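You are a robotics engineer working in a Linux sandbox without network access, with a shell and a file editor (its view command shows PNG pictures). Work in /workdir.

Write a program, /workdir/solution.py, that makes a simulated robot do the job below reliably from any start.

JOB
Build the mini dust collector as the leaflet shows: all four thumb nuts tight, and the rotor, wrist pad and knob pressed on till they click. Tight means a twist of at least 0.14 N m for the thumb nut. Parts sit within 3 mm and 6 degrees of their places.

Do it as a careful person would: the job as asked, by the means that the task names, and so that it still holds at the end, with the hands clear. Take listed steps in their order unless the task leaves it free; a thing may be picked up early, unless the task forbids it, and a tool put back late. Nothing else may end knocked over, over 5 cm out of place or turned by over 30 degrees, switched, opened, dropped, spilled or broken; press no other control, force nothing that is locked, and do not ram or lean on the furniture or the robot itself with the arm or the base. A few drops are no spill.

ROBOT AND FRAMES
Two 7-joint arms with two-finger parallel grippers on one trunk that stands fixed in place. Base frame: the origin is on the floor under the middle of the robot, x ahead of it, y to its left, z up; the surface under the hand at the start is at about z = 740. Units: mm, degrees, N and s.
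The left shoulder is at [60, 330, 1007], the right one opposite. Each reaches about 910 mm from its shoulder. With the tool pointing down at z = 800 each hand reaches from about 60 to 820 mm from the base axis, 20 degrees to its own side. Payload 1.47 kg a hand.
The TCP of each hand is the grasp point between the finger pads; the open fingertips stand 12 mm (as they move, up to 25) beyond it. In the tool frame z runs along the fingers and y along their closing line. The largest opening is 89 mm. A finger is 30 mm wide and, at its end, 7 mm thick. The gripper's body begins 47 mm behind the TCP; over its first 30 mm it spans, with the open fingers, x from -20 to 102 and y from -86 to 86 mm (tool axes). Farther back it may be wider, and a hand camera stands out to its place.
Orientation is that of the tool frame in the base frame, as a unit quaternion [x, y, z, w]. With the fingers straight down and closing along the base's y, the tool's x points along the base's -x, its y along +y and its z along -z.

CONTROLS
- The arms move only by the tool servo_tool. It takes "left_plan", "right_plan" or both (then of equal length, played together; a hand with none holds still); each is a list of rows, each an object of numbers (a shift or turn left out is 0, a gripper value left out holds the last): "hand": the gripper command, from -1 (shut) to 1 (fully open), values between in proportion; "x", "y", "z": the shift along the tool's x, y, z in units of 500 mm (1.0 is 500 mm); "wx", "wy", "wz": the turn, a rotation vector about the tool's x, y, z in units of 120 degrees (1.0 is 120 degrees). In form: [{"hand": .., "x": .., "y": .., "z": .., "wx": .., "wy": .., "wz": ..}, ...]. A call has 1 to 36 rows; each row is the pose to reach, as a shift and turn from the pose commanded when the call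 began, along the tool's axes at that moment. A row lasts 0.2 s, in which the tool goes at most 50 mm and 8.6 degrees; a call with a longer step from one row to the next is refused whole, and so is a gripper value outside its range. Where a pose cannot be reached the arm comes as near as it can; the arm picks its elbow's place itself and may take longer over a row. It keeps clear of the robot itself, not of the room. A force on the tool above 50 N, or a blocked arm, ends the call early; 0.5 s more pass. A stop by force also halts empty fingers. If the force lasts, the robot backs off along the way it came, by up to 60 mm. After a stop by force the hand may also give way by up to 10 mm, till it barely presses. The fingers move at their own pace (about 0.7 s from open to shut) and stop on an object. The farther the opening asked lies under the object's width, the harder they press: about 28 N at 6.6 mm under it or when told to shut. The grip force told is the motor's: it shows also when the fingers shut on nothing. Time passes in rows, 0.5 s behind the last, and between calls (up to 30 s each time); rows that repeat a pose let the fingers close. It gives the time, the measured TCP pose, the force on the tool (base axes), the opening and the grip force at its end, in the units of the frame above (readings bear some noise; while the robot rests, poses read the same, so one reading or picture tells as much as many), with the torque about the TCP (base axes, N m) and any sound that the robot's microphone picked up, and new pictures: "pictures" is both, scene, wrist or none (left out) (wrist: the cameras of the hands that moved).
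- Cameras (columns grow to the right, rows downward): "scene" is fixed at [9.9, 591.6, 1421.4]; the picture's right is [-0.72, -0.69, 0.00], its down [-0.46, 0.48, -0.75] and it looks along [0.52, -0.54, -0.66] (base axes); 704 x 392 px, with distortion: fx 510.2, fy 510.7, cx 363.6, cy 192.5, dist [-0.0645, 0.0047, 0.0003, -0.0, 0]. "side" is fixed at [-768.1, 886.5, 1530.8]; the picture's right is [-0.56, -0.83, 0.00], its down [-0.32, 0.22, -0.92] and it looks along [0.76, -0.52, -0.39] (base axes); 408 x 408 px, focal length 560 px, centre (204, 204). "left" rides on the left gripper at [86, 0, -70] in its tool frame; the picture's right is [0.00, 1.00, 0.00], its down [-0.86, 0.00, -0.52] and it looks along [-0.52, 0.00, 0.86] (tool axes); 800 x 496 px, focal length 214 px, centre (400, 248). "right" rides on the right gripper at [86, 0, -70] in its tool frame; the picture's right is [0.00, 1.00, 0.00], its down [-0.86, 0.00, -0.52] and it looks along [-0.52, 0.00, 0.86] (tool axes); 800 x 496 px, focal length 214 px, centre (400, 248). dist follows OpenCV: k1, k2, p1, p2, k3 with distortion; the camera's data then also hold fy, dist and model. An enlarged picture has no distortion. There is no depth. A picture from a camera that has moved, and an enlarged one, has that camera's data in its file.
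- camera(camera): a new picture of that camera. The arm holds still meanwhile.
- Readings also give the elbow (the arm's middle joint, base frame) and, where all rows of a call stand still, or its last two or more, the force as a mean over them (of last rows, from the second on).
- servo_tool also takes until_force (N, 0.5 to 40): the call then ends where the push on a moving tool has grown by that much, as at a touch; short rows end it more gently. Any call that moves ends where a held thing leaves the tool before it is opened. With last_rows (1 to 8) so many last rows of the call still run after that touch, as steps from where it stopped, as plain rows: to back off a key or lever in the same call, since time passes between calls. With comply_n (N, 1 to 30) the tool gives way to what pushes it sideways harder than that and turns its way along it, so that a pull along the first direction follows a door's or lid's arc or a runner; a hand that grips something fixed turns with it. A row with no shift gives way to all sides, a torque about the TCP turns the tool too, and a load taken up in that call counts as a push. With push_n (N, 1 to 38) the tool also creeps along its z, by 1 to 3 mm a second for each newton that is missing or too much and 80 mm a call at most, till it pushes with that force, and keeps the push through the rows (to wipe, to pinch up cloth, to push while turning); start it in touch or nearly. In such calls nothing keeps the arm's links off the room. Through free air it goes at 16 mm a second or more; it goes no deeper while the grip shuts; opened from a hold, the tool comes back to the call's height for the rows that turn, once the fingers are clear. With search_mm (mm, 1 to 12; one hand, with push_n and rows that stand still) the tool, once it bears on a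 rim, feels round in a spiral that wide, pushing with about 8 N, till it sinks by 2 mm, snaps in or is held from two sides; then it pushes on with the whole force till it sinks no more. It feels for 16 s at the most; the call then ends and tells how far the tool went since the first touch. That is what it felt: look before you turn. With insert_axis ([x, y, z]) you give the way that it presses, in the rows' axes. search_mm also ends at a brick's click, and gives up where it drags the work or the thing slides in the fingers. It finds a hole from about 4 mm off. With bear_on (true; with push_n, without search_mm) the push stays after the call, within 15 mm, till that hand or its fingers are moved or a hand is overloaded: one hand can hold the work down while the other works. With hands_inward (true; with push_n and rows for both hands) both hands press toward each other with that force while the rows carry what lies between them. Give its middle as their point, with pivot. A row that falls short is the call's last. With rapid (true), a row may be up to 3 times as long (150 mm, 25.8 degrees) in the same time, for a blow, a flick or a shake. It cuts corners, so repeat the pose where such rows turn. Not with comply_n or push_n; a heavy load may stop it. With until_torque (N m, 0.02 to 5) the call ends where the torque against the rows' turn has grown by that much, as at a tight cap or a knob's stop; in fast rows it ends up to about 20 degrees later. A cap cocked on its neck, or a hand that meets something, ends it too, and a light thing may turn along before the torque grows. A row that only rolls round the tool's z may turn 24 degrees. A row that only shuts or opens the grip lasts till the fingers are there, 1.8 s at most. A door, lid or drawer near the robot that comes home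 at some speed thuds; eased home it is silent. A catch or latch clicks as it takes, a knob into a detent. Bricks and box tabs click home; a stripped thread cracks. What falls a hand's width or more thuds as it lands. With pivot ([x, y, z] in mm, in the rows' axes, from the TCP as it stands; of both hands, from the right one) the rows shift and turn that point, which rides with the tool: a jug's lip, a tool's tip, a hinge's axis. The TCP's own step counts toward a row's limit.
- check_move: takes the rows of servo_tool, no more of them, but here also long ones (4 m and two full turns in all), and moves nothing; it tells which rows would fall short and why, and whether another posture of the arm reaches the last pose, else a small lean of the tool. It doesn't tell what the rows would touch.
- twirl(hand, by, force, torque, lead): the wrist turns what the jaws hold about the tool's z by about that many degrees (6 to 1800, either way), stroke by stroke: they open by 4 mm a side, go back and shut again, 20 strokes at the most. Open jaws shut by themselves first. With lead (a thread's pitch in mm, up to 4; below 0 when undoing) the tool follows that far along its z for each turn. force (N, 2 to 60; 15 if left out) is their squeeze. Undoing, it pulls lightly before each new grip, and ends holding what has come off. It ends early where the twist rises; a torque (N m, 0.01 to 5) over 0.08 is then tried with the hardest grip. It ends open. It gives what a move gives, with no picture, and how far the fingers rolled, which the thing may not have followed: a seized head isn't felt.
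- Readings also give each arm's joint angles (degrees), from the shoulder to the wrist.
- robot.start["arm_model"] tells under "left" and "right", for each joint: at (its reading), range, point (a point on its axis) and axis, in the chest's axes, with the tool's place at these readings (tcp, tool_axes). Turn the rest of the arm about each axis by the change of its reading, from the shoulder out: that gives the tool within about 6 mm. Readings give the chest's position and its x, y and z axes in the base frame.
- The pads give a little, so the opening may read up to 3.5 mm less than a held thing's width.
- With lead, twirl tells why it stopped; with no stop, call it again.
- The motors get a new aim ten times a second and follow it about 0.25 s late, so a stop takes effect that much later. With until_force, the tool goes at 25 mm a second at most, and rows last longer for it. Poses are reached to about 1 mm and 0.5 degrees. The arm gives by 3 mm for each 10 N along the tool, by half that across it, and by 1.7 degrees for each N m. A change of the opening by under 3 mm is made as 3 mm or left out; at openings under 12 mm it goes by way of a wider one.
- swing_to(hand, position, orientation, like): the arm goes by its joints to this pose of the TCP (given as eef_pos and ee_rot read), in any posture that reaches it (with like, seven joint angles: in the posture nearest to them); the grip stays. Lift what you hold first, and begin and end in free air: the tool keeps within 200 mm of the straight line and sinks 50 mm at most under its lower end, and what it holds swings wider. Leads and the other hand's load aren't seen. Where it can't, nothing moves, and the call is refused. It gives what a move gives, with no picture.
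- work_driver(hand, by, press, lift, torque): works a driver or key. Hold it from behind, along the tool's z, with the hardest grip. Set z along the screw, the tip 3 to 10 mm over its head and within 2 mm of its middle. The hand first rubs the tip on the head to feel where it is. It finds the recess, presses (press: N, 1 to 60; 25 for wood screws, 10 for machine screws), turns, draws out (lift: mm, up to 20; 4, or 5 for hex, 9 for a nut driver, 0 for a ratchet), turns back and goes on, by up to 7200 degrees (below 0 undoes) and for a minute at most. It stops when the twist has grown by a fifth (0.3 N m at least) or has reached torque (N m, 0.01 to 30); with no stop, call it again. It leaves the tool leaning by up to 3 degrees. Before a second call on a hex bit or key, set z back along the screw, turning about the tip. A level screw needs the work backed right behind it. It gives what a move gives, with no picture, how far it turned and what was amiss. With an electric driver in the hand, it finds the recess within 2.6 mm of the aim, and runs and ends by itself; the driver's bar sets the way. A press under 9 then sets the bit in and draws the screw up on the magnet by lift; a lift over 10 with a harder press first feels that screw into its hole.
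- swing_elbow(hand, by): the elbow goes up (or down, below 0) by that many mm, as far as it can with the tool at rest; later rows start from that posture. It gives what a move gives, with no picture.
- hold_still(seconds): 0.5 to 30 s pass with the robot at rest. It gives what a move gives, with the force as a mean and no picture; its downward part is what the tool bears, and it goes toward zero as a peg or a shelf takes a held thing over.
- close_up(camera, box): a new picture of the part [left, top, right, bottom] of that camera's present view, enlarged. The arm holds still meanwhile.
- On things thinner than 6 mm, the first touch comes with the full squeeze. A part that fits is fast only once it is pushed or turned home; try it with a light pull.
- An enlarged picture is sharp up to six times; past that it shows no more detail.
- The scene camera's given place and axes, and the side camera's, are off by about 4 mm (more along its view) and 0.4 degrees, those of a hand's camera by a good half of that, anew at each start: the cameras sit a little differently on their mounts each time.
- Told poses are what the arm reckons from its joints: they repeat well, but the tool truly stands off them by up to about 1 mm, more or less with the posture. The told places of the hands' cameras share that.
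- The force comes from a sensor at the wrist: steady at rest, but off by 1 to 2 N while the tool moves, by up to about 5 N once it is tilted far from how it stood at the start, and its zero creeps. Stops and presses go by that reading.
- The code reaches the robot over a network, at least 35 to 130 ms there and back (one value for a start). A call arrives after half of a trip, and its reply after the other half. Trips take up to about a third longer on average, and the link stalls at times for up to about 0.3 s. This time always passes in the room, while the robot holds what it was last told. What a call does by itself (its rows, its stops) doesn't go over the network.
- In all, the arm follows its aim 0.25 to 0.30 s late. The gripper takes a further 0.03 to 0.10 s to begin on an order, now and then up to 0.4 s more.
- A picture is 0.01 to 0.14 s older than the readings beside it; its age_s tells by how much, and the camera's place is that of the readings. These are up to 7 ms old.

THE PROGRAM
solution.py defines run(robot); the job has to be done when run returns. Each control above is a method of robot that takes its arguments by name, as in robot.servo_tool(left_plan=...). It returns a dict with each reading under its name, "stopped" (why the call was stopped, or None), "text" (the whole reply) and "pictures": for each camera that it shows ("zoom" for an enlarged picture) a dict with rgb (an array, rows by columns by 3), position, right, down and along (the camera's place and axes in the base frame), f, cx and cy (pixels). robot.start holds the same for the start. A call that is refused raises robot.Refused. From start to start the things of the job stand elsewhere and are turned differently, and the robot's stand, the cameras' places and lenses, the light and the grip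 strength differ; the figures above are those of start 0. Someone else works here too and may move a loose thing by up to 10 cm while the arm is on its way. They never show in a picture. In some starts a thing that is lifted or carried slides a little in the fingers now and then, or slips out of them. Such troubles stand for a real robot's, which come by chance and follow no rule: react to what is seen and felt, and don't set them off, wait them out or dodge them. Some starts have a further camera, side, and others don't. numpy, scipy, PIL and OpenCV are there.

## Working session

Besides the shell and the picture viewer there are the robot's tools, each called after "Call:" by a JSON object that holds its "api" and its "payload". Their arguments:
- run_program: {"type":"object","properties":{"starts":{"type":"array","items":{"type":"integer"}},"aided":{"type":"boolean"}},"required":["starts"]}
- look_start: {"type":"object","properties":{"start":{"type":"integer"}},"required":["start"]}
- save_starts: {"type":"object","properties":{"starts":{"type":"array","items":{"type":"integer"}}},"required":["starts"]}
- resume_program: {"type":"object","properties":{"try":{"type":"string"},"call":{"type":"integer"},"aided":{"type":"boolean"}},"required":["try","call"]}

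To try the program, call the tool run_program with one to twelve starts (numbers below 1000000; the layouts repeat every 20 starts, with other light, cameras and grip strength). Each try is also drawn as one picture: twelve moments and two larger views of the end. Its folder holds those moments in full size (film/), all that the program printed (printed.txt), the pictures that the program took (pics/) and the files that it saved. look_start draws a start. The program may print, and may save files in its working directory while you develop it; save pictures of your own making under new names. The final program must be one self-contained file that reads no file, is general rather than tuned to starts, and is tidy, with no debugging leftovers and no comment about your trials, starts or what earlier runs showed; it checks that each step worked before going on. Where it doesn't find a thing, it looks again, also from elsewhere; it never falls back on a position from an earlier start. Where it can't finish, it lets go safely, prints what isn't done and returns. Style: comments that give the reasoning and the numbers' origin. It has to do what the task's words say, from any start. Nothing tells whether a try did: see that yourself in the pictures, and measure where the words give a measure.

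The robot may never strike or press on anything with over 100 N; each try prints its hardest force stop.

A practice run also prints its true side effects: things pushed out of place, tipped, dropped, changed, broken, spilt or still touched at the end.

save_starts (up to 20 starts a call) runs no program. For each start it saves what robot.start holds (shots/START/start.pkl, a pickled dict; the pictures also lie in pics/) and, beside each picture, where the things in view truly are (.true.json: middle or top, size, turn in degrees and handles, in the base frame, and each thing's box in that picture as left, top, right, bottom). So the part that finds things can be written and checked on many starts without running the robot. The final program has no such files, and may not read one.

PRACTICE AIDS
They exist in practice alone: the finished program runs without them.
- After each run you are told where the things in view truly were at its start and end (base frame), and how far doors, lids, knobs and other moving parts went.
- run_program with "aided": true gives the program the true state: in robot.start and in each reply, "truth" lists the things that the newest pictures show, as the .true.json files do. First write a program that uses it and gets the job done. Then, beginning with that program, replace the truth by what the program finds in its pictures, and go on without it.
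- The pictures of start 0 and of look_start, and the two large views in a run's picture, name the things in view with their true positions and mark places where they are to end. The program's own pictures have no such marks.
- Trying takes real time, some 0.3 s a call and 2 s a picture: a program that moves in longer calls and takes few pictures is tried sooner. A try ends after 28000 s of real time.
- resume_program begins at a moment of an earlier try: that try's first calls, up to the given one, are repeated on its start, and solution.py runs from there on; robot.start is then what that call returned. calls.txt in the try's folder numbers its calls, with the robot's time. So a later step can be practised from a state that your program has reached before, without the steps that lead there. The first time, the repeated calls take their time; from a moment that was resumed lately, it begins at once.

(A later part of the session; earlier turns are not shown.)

```bash
cd /workdir && cat src/60_motion.py
```

```text
# ---------------------------------------------------------------- moving among the things

# Someone may have moved a loose thing, so an empty hand stays above the tallest (the cover,
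# 80 mm). A load stays just above the flat ones (26 mm): it has less far to fall.
EMPTY_HEIGHT, CARRY_HEIGHT = TABLE + 88, TABLE + 29


def leeway(relief, points):
    """How much room moving points have beyond what the arm's lag and the map's errors need."""
    return relief.headroom(points, 14) - 12


def upright(arm, pose):
    """A strongly pitched hand is straightened to travel, which keeps the wrist from flipping."""
    if tilt_of(pose) > 152:
        return pose
    under_wrist = (*apply(pose, (0, 0, -WRIST_BEHIND))[:2], pose[2, 3])
    return min((down(point, yaw_of(pose)) for point in (pose[:3, 3], under_wrist)),
               key=lambda each: arm.posture(raised(each, 60))[2])


def routes(arm, goal):
    """Ways to a goal: turning all along, or turning at one spot. A load may also take a detour."""
    start = arm.aim
    first, last = upright(arm, start), upright(arm, goal)
    halfway = (start[:3, 3] + goal[:3, 3]) / 2
    spots = [None, start[:3, 3], goal[:3, 3], halfway - [120, 0, 0], halfway - [240, 0, 0]]
    if arm.load:
        spots += [*(halfway + circle(90, 0, count=6)[1:]),
                  *(goal[:3, 3] + circle(110, 0, count=10)[1:])]
    for point in spots:
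        turning = [] if point is None else [shift(*point - p[:3, 3]) @ p for p in (first, last)]
        poses = [start]
        for stop in (first, *turning, last, goal):
            if not np.allclose(stop, poses[-1]):
                poses += arm.path(stop, 22, poses[-1] if len(poses) > 1 else None)
        yield poses


def lifted(relief, poses, points, loaded):
    """A route at the heights at which the hand's points pass over the things."""
    heights = []
    for pose in poses:
        placed = apply(pose, points)
        spare = min(leeway(relief, placed),
                    placed[:, 2].min() - (CARRY_HEIGHT if loaded else EMPTY_HEIGHT))
        heights.append(pose[2, 3] - (spare if loaded else min(spare, 0)))
    # The arm cuts corners, so it rises a step early and sinks a step late.
    return [raised(pose, max(heights[max(i - 1, 0):i + 2]) - pose[2, 3])
            for i, pose in enumerate(poses)]


def route_cost(scene, arm, poses):
    """Low and short is good; passing a limit of the arm outweighs both."""
    cost = max(pose[2, 3] for pose in poses) + len(poses)
    cost += 30 * max(arm.posture(pose)[2] for pose in poses)
    if arm.load:
        # A load is carried over open table, not along its edge or over things it could fall into.
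        track = np.array([apply(pose @ arm.hold, arm.load.shape.middle) for pose in poses])
        cost += np.maximum(0, 80 - scene.inland[cells_of(track)]).sum() / 2
        for thing in scene.others(arm.load):
            depth = thing.shape.radius - norm((track - thing.middle)[:, :2], axis=1)
            cost += np.maximum(0, depth).sum() / (1 if thing.kind == "frame" else 6)
    return cost


def in_one_row(first, middle, last):
    """Whether two steps run nearly straight on and are together within a row's reach."""
    joined = inv(first) @ last
    return (norm(joined[:3, 3]) < 48 and norm(rotvec(joined)) < 8
            and unit((last - middle)[:3, 3]) @ unit((middle - first)[:3, 3]) > 0.9)


def travel(scene, arm, goal, gap=None):
    """Take a hand to the free air over a pose. A load goes at half the speed of an empty hand."""
    relief, points = scene.relief(arm.load), arm.surface(arm.gap)
    if gap is not None:
        points = np.vstack([points, hand_shape(round(gap)).surface])
    route = min((lifted(relief, poses, points, bool(arm.load)) for poses in routes(arm, goal)),
                key=lambda poses: route_cost(scene, arm, poses))
    rows = [arm.aim]
    for pose in route:
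        for row in between(rows[-1], pose, 25):
            if len(rows) > 1 and not arm.load and in_one_row(*rows[-2:], row):
                rows.pop()
            rows.append(row)
    arm.follow(rows[1:] + rows[-1:], gap)


# How far from the vertical a close look may come, and the hand's pitch for it. The first is
# plain; the others serve near the ends of the arm's reach.
SIGHT_LINES = ((18, 0), (30, -10), (45, -22), (5, 20))


def viewpoints(scene, arm, point, radius):
    """Two poses side by side whose camera sees round a point past the fingers, and their cost."""
    relief, points = scene.relief(), arm.surface(WIDEST)
    # From 175 mm the fingers stay above the cover. The two lines of sight meet at 36 degrees.
    distance = max(175, 2.1 * radius)
    choices = []
    for yaw, (slant, pitch) in itertools.product(range(0, 360, 20), SIGHT_LINES):
        eyes = apply(shift(*point) @ turn(z=yaw) @ turn(y=-slant),
                     distance * grid([0], 0.33 * BOTH, [1]))
        poses = [down(eye, yaw, pitch) @ shift(*-TOLD_MOUNT[:3, 3]) for eye in eyes]
        cost = sum(map(arm.strain, poses)) + abs(pitch) / 6
        if np.isfinite(cost):
            choices.append((cost + abs(arm.roll(poses[0]) - arm.roll(arm.aim)) / 200, poses))
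    for cost, poses in sorted(choices, key=lambda choice: choice[0]):
        if all(leeway(relief, apply(pose, points)) > 0 for pose in poses):
            return cost, sorted(poses, key=lambda pose: norm((pose - arm.aim)[:3, 3]))
    return np.inf, []
```

```bash
cd /workdir && cat src/80_build.py
```

```text
# ---------------------------------------------------------------- looking

# Places of the left hand for the wide pictures; the right hand's are opposite. They lie above
# the leaflet's top (260 mm), and together they show all of the table that the arms reach.
STATIONS = ((540, 450), (540, 250), (520, 50))
# How far a first guess at the assembly may be off. It stands flat on the table, so it can't tilt.
LEVEL_SLACK = [3, 3, 2, 0.01, 0.01, 2]


class Looker:
    """Keeps the scene up to date, with one arm at work and the other out of its way."""

    def __init__(self, robot):
        self.link = Link(robot)
        self.arms = [Arm(self.link, side) for side in ("left", "right")]
        self.scene = Scene()
        self.work_seen_by = None
        self.surveys = 0

    @property
    def active(self):
        return self.arms[0]

    def park(self, arm):
        """Draw a hand back to its own side, out of the other's way and of the wide pictures."""
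        point = (330, 530 * arm.sign, 1000)
        travel(self.scene, arm, down(point, arm.outward(point) - 60 * arm.sign))
        if arm.twisted > 10:
            arm.untwist()

    def go(self, arm, pose, gap=None):
        """Make an arm the one at work, and take its hand to the free air over a pose."""
        if arm is not self.active:
            self.park(self.active)
            self.arms = self.arms[::-1]
        # The arm picks its elbow's place itself, and left alone it drifts on to a joint's limit.
        if arm.twisted > 40 and not arm.load:
            self.park(arm)
        travel(self.scene, arm, pose, gap)

    def prepare(self):
        """Calibrate the hand cameras, if need be before another background."""
        for arm in self.arms:
            self.park(arm)
        for arm in self.arms:
            if arm.calibrate() < 0.7:
                arm.move(shift(60, -60 * arm.sign) @ arm.aim)
                if arm.calibrate() < 0.5:
                    raise Trouble(f"the {arm.side} camera doesn't show the fingers")

    def survey(self):
        """Wide pictures of the table, each time with the cameras turned another way."""
        views, way = [], self.surveys % 3
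        self.surveys += 1
        for arm in self.arms:
            for x, y in STATIONS:
                point = (x, y * arm.sign - 60, 1030)
                yaw = (-90 * arm.sign, arm.outward(point) - 35 * arm.sign, 90 * arm.sign)[way]
                self.go(arm, down(point, yaw), WIDEST)
                views.append(arm.look())
        return Survey(views)

    def take_stock(self):
        """Find all the loose parts anew, and the assembly if it has gone from its place."""
        scene = self.scene
        scene.perched += [thing for thing in scene.things if not thing.built_in
                          and thing.middle[2] - thing.shape.middle[2] > TABLE + MAT_HEIGHT + 5]
        for _ in range(3):
            survey = self.survey()
            survey.map_ground(scene)
            for arm in self.arms:
                seen = (MAP_CORNER[1] + np.flatnonzero(scene.inland.any(0))) * arm.sign
                arm.side_room = (seen + 10).max(initial=SIDE_ROOM)
            scene.things = [thing for thing in scene.things
                            if thing.built_in or thing.kind == "leaflet"]
            if scene.of_kind("base") and not scene.work.measured:
                work, known = scene.work, scene.of_kind("leaflet")
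                for found in survey.find(scene, work.kind, known, 1, work.pose[2, 3]):
                    scene.move_work(level(found.pose))
            lacking = []
            for kind in LOOKS:
                count = (4 if kind in ("damper", "nut") else 1) - len(scene.of_kind(kind))
                found = survey.find(scene, kind, scene.things, count) if count else []
                scene.things += found
                lacking += [kind] * (count - len(found))
            for base in scene.loose("base"):
                base.pose, base.built_in = level(base.pose), True
            if not lacking:
                return
        print("Not found on the table:", ", ".join(lacking))

    def picture(self, arm, thing, point, radius):
        """An enlarged picture round a point that knows what may hide the thing."""
        if arm.load:
            arm.load.pose = arm.pose @ arm.hold
        view = arm.look(point, radius)
        view.mind(self.scene.others(thing), point, 1.6 * radius)
        return view

    def pair(self, thing, arm=None):
        """Two close pictures of a thing from side by side, if possible by the given arm."""
        radius, arm = max(65, thing.shape.radius + 20), arm or self.active
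        ways = {each: viewpoints(self.scene, each, thing.middle, radius) for each in self.arms}
        arm = min(self.arms, key=lambda each: ways[each][0] + 5 * (each is not arm))
        if not ways[arm][1]:
            raise Trouble(f"the {thing.kind} is out of reach")
        views = []
        for pose in ways[arm][1]:
            self.go(arm, pose, WIDEST)
            views.append(self.picture(arm, thing, thing.middle, radius))
        return views

    def scan(self, thing):
        """Measure a loose part, and the small ones beside it."""
        views = self.pair(thing, min(self.arms, key=lambda arm: norm(thing.middle - arm.shoulder)))
        beside = [other for other in self.scene.others(thing)
                  if other.kind in SMALL and not (other.measured or other.built_in)
                  and norm(other.middle - thing.middle) < 50]
        for part in (thing, *beside):
            for view in views:
                view.mind(self.scene.others(part), part.middle, part.shape.radius)
            pose, share = locate(part.kind, part.pose, views)
            taken = any(norm(apply(pose, part.shape.middle) - other.middle) < 8
                        for other in self.scene.others(part) if other.kind == part.kind)
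            if part is thing and (taken or share < PLAINLY_FOUND):
                self.scene.doubted.append(Thing(part.kind, part.pose))
            if share > (FOUND if part is thing else PLAINLY_FOUND) and not taken:
                part.pose, part.measured = pose, True
        if not thing.measured:
            raise Trouble(f"no {thing.kind} is where one was seen")

    def measured_parts(self, kind):
        parts = self.scene.loose(kind)
        if not parts:
            raise Trouble("it was not found")
        for part in parts:
            if not part.measured:
                self.scan(part)
        return parts

    def scan_work(self, arm):
        """Measure where the assembly stands. Returns the pictures."""
        if not self.scene.of_kind("base"):
            raise Trouble("the base was not found")
        work = self.scene.work
        views = self.pair(work, arm)
        # It is sought where it was; then farther round that, and the other way round.
        either_way = np.add.outer([0, 180], steps(12, 3)).ravel()
        for reach, step, yaws in ((4, 2, steps(2, 2)), (24, 3, either_way)):
            moves = grid(steps(reach, step), steps(reach, step), [0])
            _, pose = search_pose(work.shape, work.pose, views, moves, step, yaws)
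            for fine in (3, 1.5):
                pose, share = fit_pose(work.shape, pose, views, LEVEL_SLACK, fine)
            work.measured = share > FOUND
            if work.measured:
                self.scene.move_work(level(pose))
                self.work_seen_by = self.active
                return views
        raise Trouble(f"the {work.kind} is not where it was")

    def seat_of(self, step, near=None):
        """A step's seat; of those that differ only by a turn, the one nearest to a pose."""
        host = self.scene.of_kind(step.host)[0].pose
        if near is None or not SYMMETRY[step.kind]:
            return host @ step.seat @ turn(z=0 if near is None else yaw_of(inv(host) @ near))
        return min((host @ seat for seat in step.seats),
                   key=lambda seat: norm(rotvec(inv(seat) @ near)))

    def inspect(self, arm, step, part):
        """Look at a part on the assembly. Returns how high its foot is over its seat."""
        views = self.scan_work(arm)
        for view in views:
            view.mind(self.scene.others(part), part.middle, part.shape.radius + step.mouth)
        seat, heights = self.seat_of(step, part.pose), np.arange(-2, step.mouth + 2)
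        _, pose = search_pose(part.shape, seat, views, grid([0], [0], heights), 1)
        pose, share = fit_pose(part.shape, pose, views, [1.5, 1.5, 2, 2, 2, 2])
        off = inv(seat) @ pose
        if share < SURELY_FOUND or not in_line(off):
            raise Trouble("it is not seen in its place")
        part.pose = level(pose)
        return step.height(off)


# ---------------------------------------------------------------- building

ATTEMPTS = 10
# Where a part is tried next if it doesn't go on, along the tool's x and y. The fingers centre
# it along y, so x is the less sure. Moves scatter by 0.4 mm, so the same aim is worth repeating.
NUDGES = ((0, 0), (0, 0), (0.9, 0), (-0.9, 0), (0, 0.9), (0, -0.9), (0, 0), (1.8, 0), (-1.8, 0))
# How far a part may be off in the tool's axes: as it was gripped, and after sliding on the pads.
HELD_SLACK, SLID_SLACK = [1, 0.3, 0.12, 1, 2, 0.5], [1, 0.3, 2, 1, 4, 0.5]
NUT_WIDTH, NUT_OPENING = 22, 32
# A nut is tight at 0.14 N m; the wrist's reading scatters by 0.015.
TIGHT = 0.155


class Builder(Looker):
    """Does the steps. Each one ends with a check, and raises Trouble if that fails."""

    def __init__(self, robot):
        super().__init__(robot)
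        self.last_pick = None
        self.placed = {}

    def take_hold(self, pick):
        """Close the fingers on a part. Returns its pose in the hand."""
        arm, thing, grasp = pick.arm, pick.thing, pick.grasp
        self.last_pick = pick
        # The way in runs between the pads, as steeply as they allow.
        closing = pick.tool[:3, 1]
        way = unit([0, 0, 1] - closing * closing[2])
        top = apply(thing.pose, thing.shape.surface)[:, 2].max()
        tips = apply(pick.tool, hand_surface(pick.opening))[:, 2].min()
        rise = shift(*way * (top + 5 - tips) / way[2])
        self.go(arm, rise @ pick.tool, pick.opening)
        if arm.feel(rise @ pick.tool) > 3:
            raise Trouble(f"something is in the way over the {thing.kind}")
        # Someone may have moved it meanwhile. This look also shares the arm's error at the grasp.
        view = self.picture(arm, thing, thing.middle, thing.shape.radius + 14)
        pose = pick.pose
        if len(view.edges(thing.shape, thing.pose)[0]) > 40:
            moves = grid(steps(3, 1), steps(3, 1), [0])
            _, seen = search_pose(thing.shape, thing.pose, [view], moves, 1)
            seen, share = fit_pose(thing.shape, seen, [view], [1.5, 1.5, 0.3, 0.5, 0.5, 1])
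            if share < FOUND:
                thing.measured = False
                raise Trouble(f"the {thing.kind} is no longer where it was")
            pose = seen @ inv(thing.pose) @ pose
        tool = pose @ grasp.tool
        arm.settle(rise @ tool)
        # A corner of the pads needs all the depth that there is, so it may go on to the ground.
        deeper = 1.5 * (abs(grasp.offset) > 5 or grasp.overlap < 2)
        if arm.feel(shift(*-deeper * way) @ tool, 3, 2.5) > 3 + deeper:
            raise Trouble(f"the fingers touched something beside the {thing.kind}")
        # A full squeeze would pinch a damper's hole. A light one takes a second to build up.
        arm.grip(grasp.width - 3 if thing.kind == "damper" and grasp.exact else 0, 5)
        if not arm.grips or grasp.exact and abs(arm.gap - grasp.width) > 3.5:
            raise Trouble(f"the fingers did not close on the {thing.kind}")
        # The pads centre the part and turn it flat against themselves.
        off = apply(inv(arm.pose) @ pose, grasp.point) - apply(inv(grasp.tool), grasp.point)
        return shift(off[0], 0, off[2]) @ inv(grasp.tool)

    def pick_up(self, pick):
        pick.arm.hold = self.take_hold(pick)
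        pick.arm.load, pick.thing.measured = pick.thing, False

    def let_go(self, arm):
        _, opening = room(self.scene.relief(arm.load), arm.pose, round(arm.gap))
        if arm.load:
            arm.load.pose = arm.pose @ arm.hold
        arm.grip(opening + 2)
        arm.load = None

    def measure_hold(self, arm):
        """Find the part in the fingers. It may have slid between the pads or swung on them."""
        part, shape = arm.load, arm.load.shape
        if not arm.grips:
            raise Trouble(f"the {part.kind} slipped out of the fingers")
        view = self.picture(arm, part, apply(arm.pose @ arm.hold, shape.middle), shape.radius + 14)
        # Of what the opening lacks of a damper's width, the rubber gives three quarters.
        squash = np.diag([1, 0.25 + 0.75 * arm.gap / 16 if part.kind == "damper" else 1, 1, 1])
        hold = squash @ arm.hold
        pose, share = fit_pose(shape, view.tool @ hold, [view], HELD_SLACK, 2, view.tool)
        swings = [about((0, 0, fingertip(arm.gap) - 3), turn(y=swing)) for swing in steps(24, 4)]
        slides = grid([0], [0], steps(9, 1))
        _, slid = max((search_pose(shape, view.tool @ swing @ hold, [view], slides, 1)
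                       for swing in swings), key=lambda found: found[0])
        slid, slid_share = fit_pose(shape, slid, [view], SLID_SLACK, 2, view.tool)
        # One picture tells depth only to a millimetre, so a slide is believed only if it is plain.
        if slid_share > share + (0.12 if abs((slid - pose)[2, 3]) < 1.6 else 0):
            pose, share = slid, slid_share
        if share < FOUND:
            raise Trouble(f"the {part.kind} is not seen in the fingers")
        arm.hold = inv(view.tool) @ pose @ inv(hold) @ arm.hold

    def measure_host(self, arm, host, point):
        """Find what a held part goes onto. The camera errs as the hand does, so that drops out."""
        view, fits = self.picture(arm, host, point, arm.load.shape.radius + 45), []
        for reach in (0, 6):
            offs, slack = steps(reach, 1.5), [1, 1, 0.5, 0.01, 0.01, 0.3 + reach / 6]
            _, pose = search_pose(host.shape, host.pose, [view], grid(offs, offs, [0]), 1.5, offs)
            fits.append(fit_pose(host.shape, pose, [view], slack))
            if fits[-1][1] > SURELY_FOUND:
                break
        pose, share = max(fits, key=lambda fit: fit[1])
        if share < FOUND:
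            raise Trouble("the assembly is no longer where it was")
        self.scene.move_work(level(pose) @ inv(host.pose) @ self.scene.work.pose)

    def put_down(self, arm, pose):
        self.go(arm, pose)
        arm.feel(raised(pose, 8))
        arm.feel(pose, 3, 1.5)
        self.let_go(arm)

    def set_base(self):
        """Bring the base within reach, and learn from it how far each arm's told height is off."""
        self.gauge_height(self.active)
        way = plan_pull(self.scene, self.arms)
        if way.any():
            self.pull_base(way)
        for arm in self.arms:
            self.gauge_height(arm)

    def gauge_height(self, arm):
        """The base stands on the table, so the height at which an arm sees it is its own error."""
        self.scan_work(arm)
        arm, error = self.work_seen_by, self.scene.work.pose[2, 3] - TABLE
        arm.height_error, arm.aim = arm.height_error + error, raised(arm.aim, -error)
        self.scene.move_work(raised(self.scene.work.pose, -error))

    def pull_base(self, way):
        """Slide the base by its power block, with that end raised so that it can't dig in."""
        choices = picks(self.scene, self.arms, self.scene.work)
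        if not choices:
            raise Trouble("the base is out of reach")
        arm = choices[0].arm
        hold = self.take_hold(choices[0])
        arm.move(raised(arm.aim, 3))
        short = arm.feel(shift(*way) @ arm.aim, 10)
        arm.feel(raised(arm.aim, -3), 3, 1)
        self.scene.move_work(level(arm.pose @ hold))
        self.work_seen_by = None
        self.let_go(arm)
        if short > 10:
            raise Trouble("the base met something on its way")

    def fetch(self, step, pitch):
        """Pick up a part so that it can go straight into its place. Returns the arm and the seat.

        A part that lies badly, or on the wrong side of the table, is first stood somewhere else.
        """
        scene = self.scene
        for _ in range(5):
            parts = self.measured_parts(step.kind)
            choices = list(filter(None, (picks(scene, self.arms, part) for part in parts)))
            # A part that fell on the assembly hides it and is in the way, so it's taken off first.
            fallen = [found for found in choices if scene.lies_on_work(found[0].thing)]
            plans = [plan_fitting(scene, step, found, pitch) for found in choices if not fallen]
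            if any(plans):
                pick, seat = min(filter(None, plans), key=lambda plan: plan[0].cost)
                if self.work_seen_by is not pick.arm:
                    self.scan_work(pick.arm)
                self.pick_up(pick)
                return pick.arm, seat
            pick, rest = plan_clearing(scene, self.arms, step, fallen or choices)
            self.pick_up(pick)
            self.put_down(pick.arm, rest)
        raise Trouble("no grip on it was found that lets it go in")

    def set_in(self, arm, step, seat):
        """Lower the held part into its place by sight and feel, and let go of it."""
        host = self.scene.of_kind(step.host)[0]

        def hand_at(height):
            return raised(host.pose @ seat, height) @ inv(arm.hold)

        def height():
            return step.height(inv(host.pose @ seat) @ arm.pose @ arm.hold)

        self.go(arm, hand_at(step.mouth))
        for nudge in NUDGES:
            self.measure_hold(arm)
            self.measure_host(arm, host, apply(host.pose @ seat, (0, 0, step.mouth)))
            aside = shift(*apply(turn(z=yaw_of(arm.pose)), (*nudge, 0)))
            if arm.feel(aside @ hand_at(step.mouth + 3)) > 3:
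                raise Trouble("something is in the way over its place")
            arm.settle(aside @ hand_at(step.mouth + 3))
            # A damper is let go in the air; the others go on till they bear.
            bottom = step.release or -3
            # At each stop the arm gives way to a push from the side, so the next try binds less.
            for force in (3, 5, 6, 6, 6):
                before = height()
                arm.feel(raised(arm.aim, bottom - before), force, 1.5)
                if height() < bottom + 2 or (force > 3 and height() > before - 0.8):
                    break
            self.measure_hold(arm)
            if step.kind == "nut" and height() < 0:
                raise Trouble("it slides past the thread")
            if height() < step.inside:
                self.let_go(arm)
                return
            arm.feel(raised(arm.aim, step.mouth + 3 - height()), 8)
        raise Trouble("it did not go into its place")

    def place(self, step, pitch):
        """Bring a step's part into its place and see that it lies there. Returns the part."""
        # A part that slipped out of the fingers may have fallen right into its place.
        part = next((part for part in self.measured_parts(step.kind)
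                     if step.has(inv(self.seat_of(step, part.pose)) @ part.pose)), None)
        if not part:
            arm, seat = self.fetch(step, pitch)
            part = arm.load
            self.set_in(arm, step, seat)
        part.built_in, part.pose = True, self.seat_of(step, part.pose)
        try:
            if self.inspect(self.active, step, part) > step.resting:
                raise Trouble("it is not down in its place")
        except Trouble:
            part.built_in = part.measured = False
            raise
        return part

    def handiest(self, point):
        """The arm that works best straight over a point."""
        return min(self.arms, key=lambda arm: arm.strain_over(point) + (arm is not self.active))

    def tighten(self, step, nut):
        """Run a nut down its stud in strokes of the wrist, then twist it tight."""
        # The fingertips stay 3.5 mm over the frame, so that the pads have all of the nut.
        grip_point = (0, 0, 3.5 + fingertip(NUT_WIDTH))
        arm = self.handiest(apply(self.seat_of(step), grip_point))
        if self.work_seen_by is not arm:
            self.scan_work(arm)
        wound, sweep = plan_stroke(self.scene, arm, apply(self.seat_of(step), grip_point))
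        self.go(arm, wound, NUT_OPENING)
        if arm.feel(wound, 3, 3) > 3:
            raise Trouble("the fingers touched something beside the nut")
        # Six turns bring it down; the strokes suffice for twice as many.
        for _ in range(round(12 * 360 / sweep)):
            arm.settle(wound)
            self.grip_nut(arm)
            # A stop takes effect late, so the fast stroke ends at half of the twist asked for.
            met_twist = arm.spin(sweep, until_torque=0.07)
            self.wind_back(arm, wound)
            if met_twist and self.twist(arm, wound, sweep) >= TIGHT:
                if self.inspect(arm, step, nut) > 2:
                    raise Trouble("it jams above the frame")
                return
        raise Trouble("it did not get tight")

    @staticmethod
    def grip_nut(arm):
        arm.grip(0)
        if abs(arm.gap - NUT_WIDTH) > 3.5:
            raise Trouble("the fingers did not close on the nut")

    @staticmethod
    def wind_back(arm, wound):
        arm.grip(NUT_OPENING)
        arm.spin(arm.roll(arm.aim) - arm.roll(wound))

    def twist(self, arm, wound, sweep):
        """Turn a nut on in small steps. Returns the greatest twist that it bore at rest.

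        The pads ride over its knurls at about 0.2 N m, once in 30 degrees, so it can't be stripped.
        """
        arm.settle(wound)
        zero, most = arm.read("ft_torque")[2], 0.0
        self.grip_nut(arm)
        for turned in range(5, min(sweep, 90) + 1, 5):
            arm.play([arm.aim @ turn(z=5)] * 3)
            most = max(most, arm.read("ft_torque")[2] - zero)
            if most > TIGHT + 0.03 or (turned >= 30 and most < 0.05):
                break
        self.wind_back(arm, wound)
        return most

    def press(self, step, part, clicks):
        """Press a part home with the shut fingertips, harder and harder till it clicks."""
        tip_point = (0, 0, part.shape.size[2] + fingertip(0))
        arm = self.handiest(apply(part.pose, tip_point))
        if self.link.clicks == clicks:
            if self.work_seen_by is not arm:
                self.scan_work(arm)
            on_top = plan_press(self.scene, arm, apply(part.pose, tip_point))
            self.go(arm, on_top, 0)
            arm.feel(raised(on_top, 4))
            arm.feel(raised(on_top, -step.mouth), 3, 1)
            # A push fit takes 5 to 35 N, and 38 N is the most that the robot offers.
            for force in (10, 18, 26, 33, 38, 38):
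                # The arm bends aside as it pushes, by 0.15 mm for each newton; that is given back.
                aside = shift(*0.15 * arm.read("contact_force")[:2])
                arm.play([aside @ arm.aim] * 8, push_n=force)
                if self.link.clicks > clicks:
                    break
            # The push has left the commanded pose up to 25 mm below the hand.
            arm.play(arm.path(raised(arm.aim, 40), 6))
            arm.aim = arm.pose
        if self.inspect(arm, step, part) > 2.5 or self.link.clicks == clicks:
            raise Trouble("it did not click home")

    def fit(self, step, attempt, clicks):
        """One attempt at a step. clicks is the number that were heard before the step began."""
        if step not in self.placed:
            # If a slanted grip keeps failing, the part is stood up for a plain one.
            self.placed[step] = self.place(step, 0 if attempt % 4 > 1 else step.pitch)
        if step.kind == "nut":
            self.tighten(step, self.placed[step])
        elif step.kind in FASTENED:
            self.press(step, self.placed[step], clicks)

    def free_hands(self):
        """Put a part that is still held back where it lay, and open the fingers."""
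        for arm in self.arms:
            arm.aim = arm.pose
            if arm.load and arm.grips:
                self.put_down(arm, self.last_pick.tool)
            elif arm.grips:
                self.let_go(arm)
            elif arm.load:
                arm.load.pose, arm.load = arm.pose @ arm.hold, None

    def keep_trying(self, name, action):
        """Do something; when it fails, take stock of the table and try again."""
        self.scene.failed_picks = []
        for attempt in range(ATTEMPTS):
            try:
                if attempt:
                    self.free_hands()
                    self.take_stock()
                self.last_pick = None
                return action(attempt)
            except (Trouble, self.link.robot.Refused) as trouble:
                print(f"{name}: {trouble}")
                self.work_seen_by = None
                if self.last_pick:
                    self.scene.failed_picks.append(self.last_pick)
        raise Trouble(f"{ATTEMPTS} attempts at the {name} failed")


def run(robot):
    builder, left = Builder(robot), list(STEPS)
    try:
        builder.prepare()
        builder.take_stock()
        builder.keep_trying("base", lambda attempt: builder.set_base())
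        while left:
            step, clicks = left[0], builder.link.clicks
            builder.keep_trying(step.name, lambda attempt: builder.fit(step, attempt, clicks))
            left.pop(0)
    except Exception as trouble:
        # Whatever has gone wrong, the hands must still let go and draw back.
        print(f"Giving up: {trouble}.")
    try:
        builder.free_hands()
        for arm in builder.arms:
            builder.park(arm)
    except (Trouble, robot.Refused) as trouble:
        print(f"The hands could not be drawn back: {trouble}.")
    if left:
        print("Not done:", ", ".join(step.name for step in left))
    else:
        print("The dust collector is built.")
```

```bash
cd /workdir && cat src/00_head.py src/40_arm.py src/50_scene.py
```

```text
"""Build the mini dust collector in the order of its leaflet.

The leaflet's steps: 1 base, 2 four dampers on the studs, 3 fan frame, 4 four thumb nuts,
5 rotor, 6 cover (its deck over the power block), 7 filter, 8 grille (both with their
middle bar along the box), 9 knob and wrist pad.

Everything is found with the hand cameras. Colour tells roughly where a part lies; its pose
comes from fitting the edges of its measured shape to enlarged pictures. A part is measured
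again in the fingers, set in by feel, and then checked in its place.

Units are mm, degrees, N and N m. A pose is a 4 x 4 matrix.
"""
import itertools
from functools import cached_property, lru_cache

import cv2
import numpy as np
from scipy.spatial import ConvexHull
from scipy.spatial.transform import Rotation


class Trouble(Exception):
    """An attempt did not work; it may be tried again."""



# ---------------------------------------------------------------- arms

WIDEST = 88.8
# From the arm model. The wrist joint lies behind the TCP and to one side of the tool's axis.
UPPER_ARM, FOREARM, FOREARM_CRANK = 297.7, 351.2, np.radians(12.7)
WRIST_BEHIND, WRIST_ASIDE = 247.0, 76.0
# Planned poses keep 12 mm from the full stretch, and 25 degrees from the last joint's limit.
ARM_FOLD, ARM_SPAN, WIDEST_ROLL = 175, UPPER_ARM + FOREARM - 12, 150
# The roll at both ends of a stroke on a nut; twice this is ten rows of 24 degrees.
STROKE_END = 120
# Each arm stands on a column under its shoulder. The hand, 330 mm long with its wrist, meets
# a column at about 150 mm from its axis.
SHOULDER, HAND_LENGTH, COLUMN_ROOM = np.array([60, 330, 0]), 330, 190
# A wall may stand right behind the table's end. Till that end is seen, hands keep within this.
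SIDE_ROOM = 680
FELL_SHORT = "it fell short"


def down(point, yaw=0.0, pitch=0.0):
    """The tool pointing down. At yaw 0 its camera looks ahead; a pitch raises the camera's side."""
    return shift(*point) @ turn(z=yaw) @ turn(y=180 + pitch)


def between(start, goal, step=45.0, full_turns=0):
    """Poses from a start to a goal, each within a row's reach of the one before."""
    swing = wrap(yaw_of(goal) - yaw_of(start)) + 360 * full_turns
    lean = rotvec(inv(turn(z=swing) @ start) @ goal)
    way = goal[:3, 3] - start[:3, 3]
    count = int(max(norm(way) / step, np.hypot(swing, 1.3 * norm(lean)) / 8)) + 1
    return [shift(*t * way) @ about(start[:3, 3], turn(z=t * swing)) @ start @ turn(*t * lean)
            for t in np.arange(1, count + 1) / count]


class Link:
    """Makes the robot's calls, keeps its newest readings and counts the clicks that it hears."""

    def __init__(self, robot):
        self.robot = robot
        self.readings = robot.start
        self.clicks = 0

    def call(self, control, **arguments):
        self.readings = getattr(self.robot, control)(**arguments)
        self.clicks += any(sound in str(self.readings.get("heard")) for sound in ("snap", "click"))
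        return self.readings


class Arm:
    """One arm. aim is its commanded pose, load the part that it holds, and hold that part's pose
    in the tool frame."""

    def __init__(self, link, side):
        self.link, self.side = link, side
        self.sign = 1 if side == "left" else -1
        start = link.robot.start
        self.shoulder = np.add(start["chest position"], SHOULDER * [1, self.sign, 1]
                               @ np.array(start["chest axes"]))
        self.height_error, self.side_room = 0.0, SIDE_ROOM
        self.aim = self.pose
        self.mount = TOLD_MOUNT
        self.load = self.hold = None

    def read(self, name):
        return np.array(self.link.readings[f"{self.side}_{name}"], float)

    @property
    def pose(self):
        pose = shift(*self.read("eef_pos"))
        pose[:3, :3] = Rotation.from_quat(self.read("ee_rot")).as_matrix()
        return raised(pose, -self.height_error)

    @property
    def gap(self):
        return float(np.clip(self.read("finger_gap"), 0, WIDEST))

    @property
    def grips(self):
        """Whether something is between the fingers; all the parts are over 10 mm wide."""
        return self.gap > 7 and self.read("grip_force") > 1.2

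    def surface(self, gap):
        """Points on the hand and on what it holds, in the tool frame."""
        held = [apply(self.hold, self.load.shape.surface)] if self.load else []
        return np.vstack([hand_shape(round(gap)).surface, WRIST.surface, *held])

    def outward(self, point):
        return bearing(np.asarray(point) - self.shoulder)

    def posture(self, pose):
        """With the elbow up: the span to the wrist, its roll, and by how much a limit is passed."""
        axis = pose[:3, 2]
        behind = apply(pose, (0, 0, -WRIST_BEHIND)) - self.shoulder
        forearm = unit(behind)
        for _ in range(3):
            aside = unit(forearm - axis * (axis @ forearm))
            wrist = behind - WRIST_ASIDE * aside
            span = norm(wrist)
            cosine = (FOREARM ** 2 + span ** 2 - UPPER_ARM ** 2) / (2 * FOREARM * span)
            slope = np.arcsin(wrist[2] / span) - np.arccos(min(cosine, 1)) - FOREARM_CRANK
            out = unit(wrist[:2])
            forearm = np.append(out * np.cos(slope), np.sin(slope))
        # The wrist flips if it comes within a few degrees of straight.
        bend = np.degrees(axis @ np.append(out * np.sin(slope), -np.cos(slope)))
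        roll = bearing(aside @ pose[:3, :3])
        # The middles of the fingers, the wrist and the camera; each takes up to 70 mm round it.
        ends = np.abs(apply(pose, [(0, 0, 0), (0, 0, -HAND_LENGTH), (60, 0, -90)]))
        excess = max(0, span - ARM_SPAN, ARM_FOLD - span, 6 - bend, abs(roll) - WIDEST_ROLL,
                     COLUMN_ROOM - norm((ends - SHOULDER)[:2, :2], axis=1).min(),
                     ends[:, 1].max() + 70 - self.side_room)
        return span, roll, excess

    def roll(self, pose):
        """About the last joint's angle at a pose: zero with the camera on the far side."""
        return self.posture(pose)[1]

    def strain(self, pose):
        """0 for an easy pose, growing toward the arm's limits, and infinite beyond them."""
        span, roll, excess = self.posture(pose)
        if excess:
            return np.inf
        return max(0, span - ARM_SPAN + 30) / 30 + max(0, abs(roll) - WIDEST_ROLL + 30) / 60

    def strain_over(self, point):
        """The strain of pointing straight down at a point, with the last joint at its middle."""
        return self.strain(down(point, self.outward(point) + 180))

    @property
    def twisted(self):
        """How far the upper arm is rolled from the elbow-up posture; the forearm rolls farther."""
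        return np.abs(self.read("joint angles")[[2, 4]] / [1, 1.7]).max()

    def untwist(self):
        """Bring the elbow up again. The hand may swing out meanwhile, so it must be in free air."""
        # With the third and fifth joints at zero, the whole arm lies in one upright plane.
        like = np.array([-self.sign * self.outward(self.pose[:3, 3]), -20, 0, 130, 0, 70,
                         self.sign * self.roll(self.pose)])
        self.link.call("swing_to", hand=self.side, position=self.read("eef_pos").tolist(),
                       orientation=self.read("ee_rot").tolist(), like=like.tolist())
        self.aim = self.pose

    def path(self, goal, step=45.0, start=None):
        """Poses on the straight way to a goal, turning the way that the last joint can go."""
        if start is None:
            start, joint = self.aim, self.sign * self.read("joint angles")[6]
            roll = joint + wrap(self.roll(start) - joint)
        else:
            roll = self.roll(start)
        swing = wrap(yaw_of(goal) - yaw_of(start))
        return between(start, goal, step, round((self.roll(goal) - roll - swing) / 360))

    def play(self, poses, gap=None, **options):
        """One servo call through the poses. Returns why it was stopped, or None."""
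        rows = []
        for pose in poses:
            change = inv(self.aim) @ pose
            values = np.concatenate([change[:3, 3] / 500, rotvec(change) / 120]).round(7)
            rows.append(dict(zip(("x", "y", "z", "wx", "wy", "wz"), values.tolist())))
            if gap is not None:
                rows[-1]["hand"] = float(np.clip(2 * gap / WIDEST - 1, -1, 1))
        stopped = self.link.call("servo_tool", **{self.side + "_plan": rows}, **options)["stopped"]
        # The commanded pose isn't told; readings scatter round it, so it's drawn halfway to them.
        miss = inv(poses[-1]) @ self.pose
        if not stopped and "push_n" not in options and apart(poses[-1], self.pose) > 8:
            stopped = FELL_SHORT
        self.aim = poses[-1] @ shift(*miss[:3, 3] / 2) @ turn(*rotvec(miss) / 2)
        if stopped or "push_n" in options:
            self.aim = self.pose
        return stopped

    def follow(self, poses, gap=None):
        # Twenty rows turn less than half a turn, so their rotation vectors are unambiguous.
        for first in range(0, len(poses), 20):
            rows = [self.aim, *between(self.aim, poses[first]), *poses[first + 1:first + 20]]
            stopped = self.play(rows[1:], gap)
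            if stopped == FELL_SHORT:
                # Where the robot is in its own way, only the way back is sure to be free.
                back = rows[np.argmin([apart(self.aim, row) for row in rows])::-1]
                self.play(between(self.aim, back[0]) + back[1:])
            if stopped:
                raise Trouble(f"the {self.side} arm was stopped: {stopped}")

    def move(self, goal, step=45.0, gap=None):
        self.follow(self.path(goal, step) + [goal], gap)

    def feel(self, goal, force=4, step=5):
        """Go slowly toward a goal till something is touched. Returns how far short the hand is."""
        poses = self.path(goal, step)
        for first in range(0, len(poses), 36):
            if self.play(poses[first:first + 36], until_force=force):
                break
        return norm((self.pose - goal)[:3, 3])

    def settle(self, goal):
        """Come to a near pose exactly. The arm ignores tiny moves, so it goes by way of a rise."""
        for _ in range(3):
            if norm((self.pose - goal)[:2, 3]) < 0.4 and norm(rotvec(inv(goal) @ self.pose)) < 0.7:
                break
            self.follow([raised(goal, 2), goal, goal])

    def spin(self, angle, **options):
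        """Roll about the tool's axis, clockwise from above; such rows may turn 24 degrees."""
        angles = np.linspace(0, angle, int(abs(angle) / 23.9) + 2)[1:]
        return self.play([self.aim @ turn(z=each) for each in angles], **options)

    def grip(self, gap, rows=2):
        self.play([self.aim] * rows, gap)

    def look(self, point=None, radius=None):
        """A picture from the hand camera: all of its view, or enlarged round a point."""
        robot, hand = self.link.robot, (self.pose[:3, 3], self.mount, self.gap)
        if point is None:
            return View(robot.camera(camera=self.side)["pictures"][self.side], *hand)
        seen = apply(inv(self.pose @ self.mount), point)
        centre = PICTURE_SIZE / 2 + FOCAL_LENGTH * seen[:2] / seen[2]
        # An enlargement past six times shows no more.
        half = max(FOCAL_LENGTH * radius * norm(seen) / seen[2] ** 2, PICTURE_SIZE[1] / 12)
        centre = np.clip(centre, 20, PICTURE_SIZE - 20)
        part = np.clip([centre - half, centre + half], 0, PICTURE_SIZE).astype(int).ravel().tolist()
        return View(robot.close_up(camera=self.side, box=part)["pictures"]["zoom"], *hand)

    def calibrate(self):
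        """Find the camera's place on the hand from the fingers' outlines at three openings."""
        views = []
        for gap in (WIDEST, 45, 18):
            self.grip(gap)
            reply = self.link.robot.close_up(camera=self.side, box=[260, 262, 540, 436])
            views.append(FingerView(reply["pictures"]["zoom"], self.gap))
        self.mount, share = mount_from_fingers(views)
        return share


# ---------------------------------------------------------------- what is on the table

TABLE = 740.0
# The map covers all that the arms can reach, and the leaflet, in cells of 1 mm.
MAP_CORNER, MAP_SIZE = np.array([150, -850]), np.array([950, 1600])


class Thing:
    """A part or the leaflet. It is measured once close pictures have borne out its pose."""

    def __init__(self, kind, pose):
        self.kind, self.shape, self.pose = kind, SHAPES[kind], pose
        self.built_in = self.measured = False

    @property
    def middle(self):
        return apply(self.pose, self.shape.middle)


def disc(radius):
    return cv2.getStructuringElement(cv2.MORPH_ELLIPSE, (2 * round(radius) + 1,) * 2)


def cells_of(points):
    return tuple(np.clip(np.round(points[:, :2] - MAP_CORNER), 0, MAP_SIZE - 1).astype(int).T)


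def paint(image, points, value):
    """Fill the hull of some points on the map."""
    corners = np.round(np.asarray(points)[:, 1::-1] - MAP_CORNER[::-1]).astype(np.int32)
    cv2.fillConvexPoly(image, cv2.convexHull(corners), value)


class Relief:
    """A map of heights over the table, to keep the hands clear of things."""

    def __init__(self, mats, things):
        heights = np.uint8(mats * MAT_HEIGHT)
        bodies = [apply(thing.pose, b.points + b.rounding * np.sign(b.points - b.middle))
                  for thing in things for b in thing.shape.solids]
        for points in sorted(bodies, key=lambda p: p[:, 2].max()):
            paint(heights, points, int(np.clip(round(points[:, 2].max() - TABLE), 0, 255)))
        self.widened = {0: heights}

    def headroom(self, points, margin):
        """How far the points stay above everything that lies within a margin of them sideways."""
        if margin not in self.widened:
            self.widened[margin] = cv2.dilate(self.widened[0], disc(margin))
        return (points[:, 2] - TABLE - self.widened[margin][cells_of(points)]).min()


class Scene:
    """The things, and maps of the mats, of the bare table and of the distance from its edge."""

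    def __init__(self):
        self.things = []
        self.mats = np.zeros(MAP_SIZE, np.uint8)
        self.bare = np.zeros(MAP_SIZE, np.uint8)
        self.inland = np.zeros(MAP_SIZE)
        # Picks that failed, finds that a close look didn't bear out, and parts that were aloft.
        self.failed_picks, self.doubted, self.perched = [], [], []

    def of_kind(self, kind):
        return [thing for thing in self.things if thing.kind == kind]

    def loose(self, kind):
        return [thing for thing in self.of_kind(kind) if not thing.built_in]

    def others(self, than):
        return [thing for thing in self.things if thing is not than]

    @property
    def work(self):
        """The part by which the assembly is found: the base, and later the cover that hides it."""
        return next(thing for kind in ("cover", "base") for thing in self.of_kind(kind)
                    if thing.built_in)

    def move_work(self, pose):
        motion = pose @ inv(self.work.pose)
        for thing in self.things:
            if thing.built_in:
                thing.pose = motion @ thing.pose

    def lies_on_work(self, thing):
        place = apply(inv(self.work.pose), thing.middle)
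        return (np.abs(place[:2]) < self.work.shape.size[:2] / 2).all()

    def relief(self, without=None):
        return Relief(self.mats, self.others(without))
```

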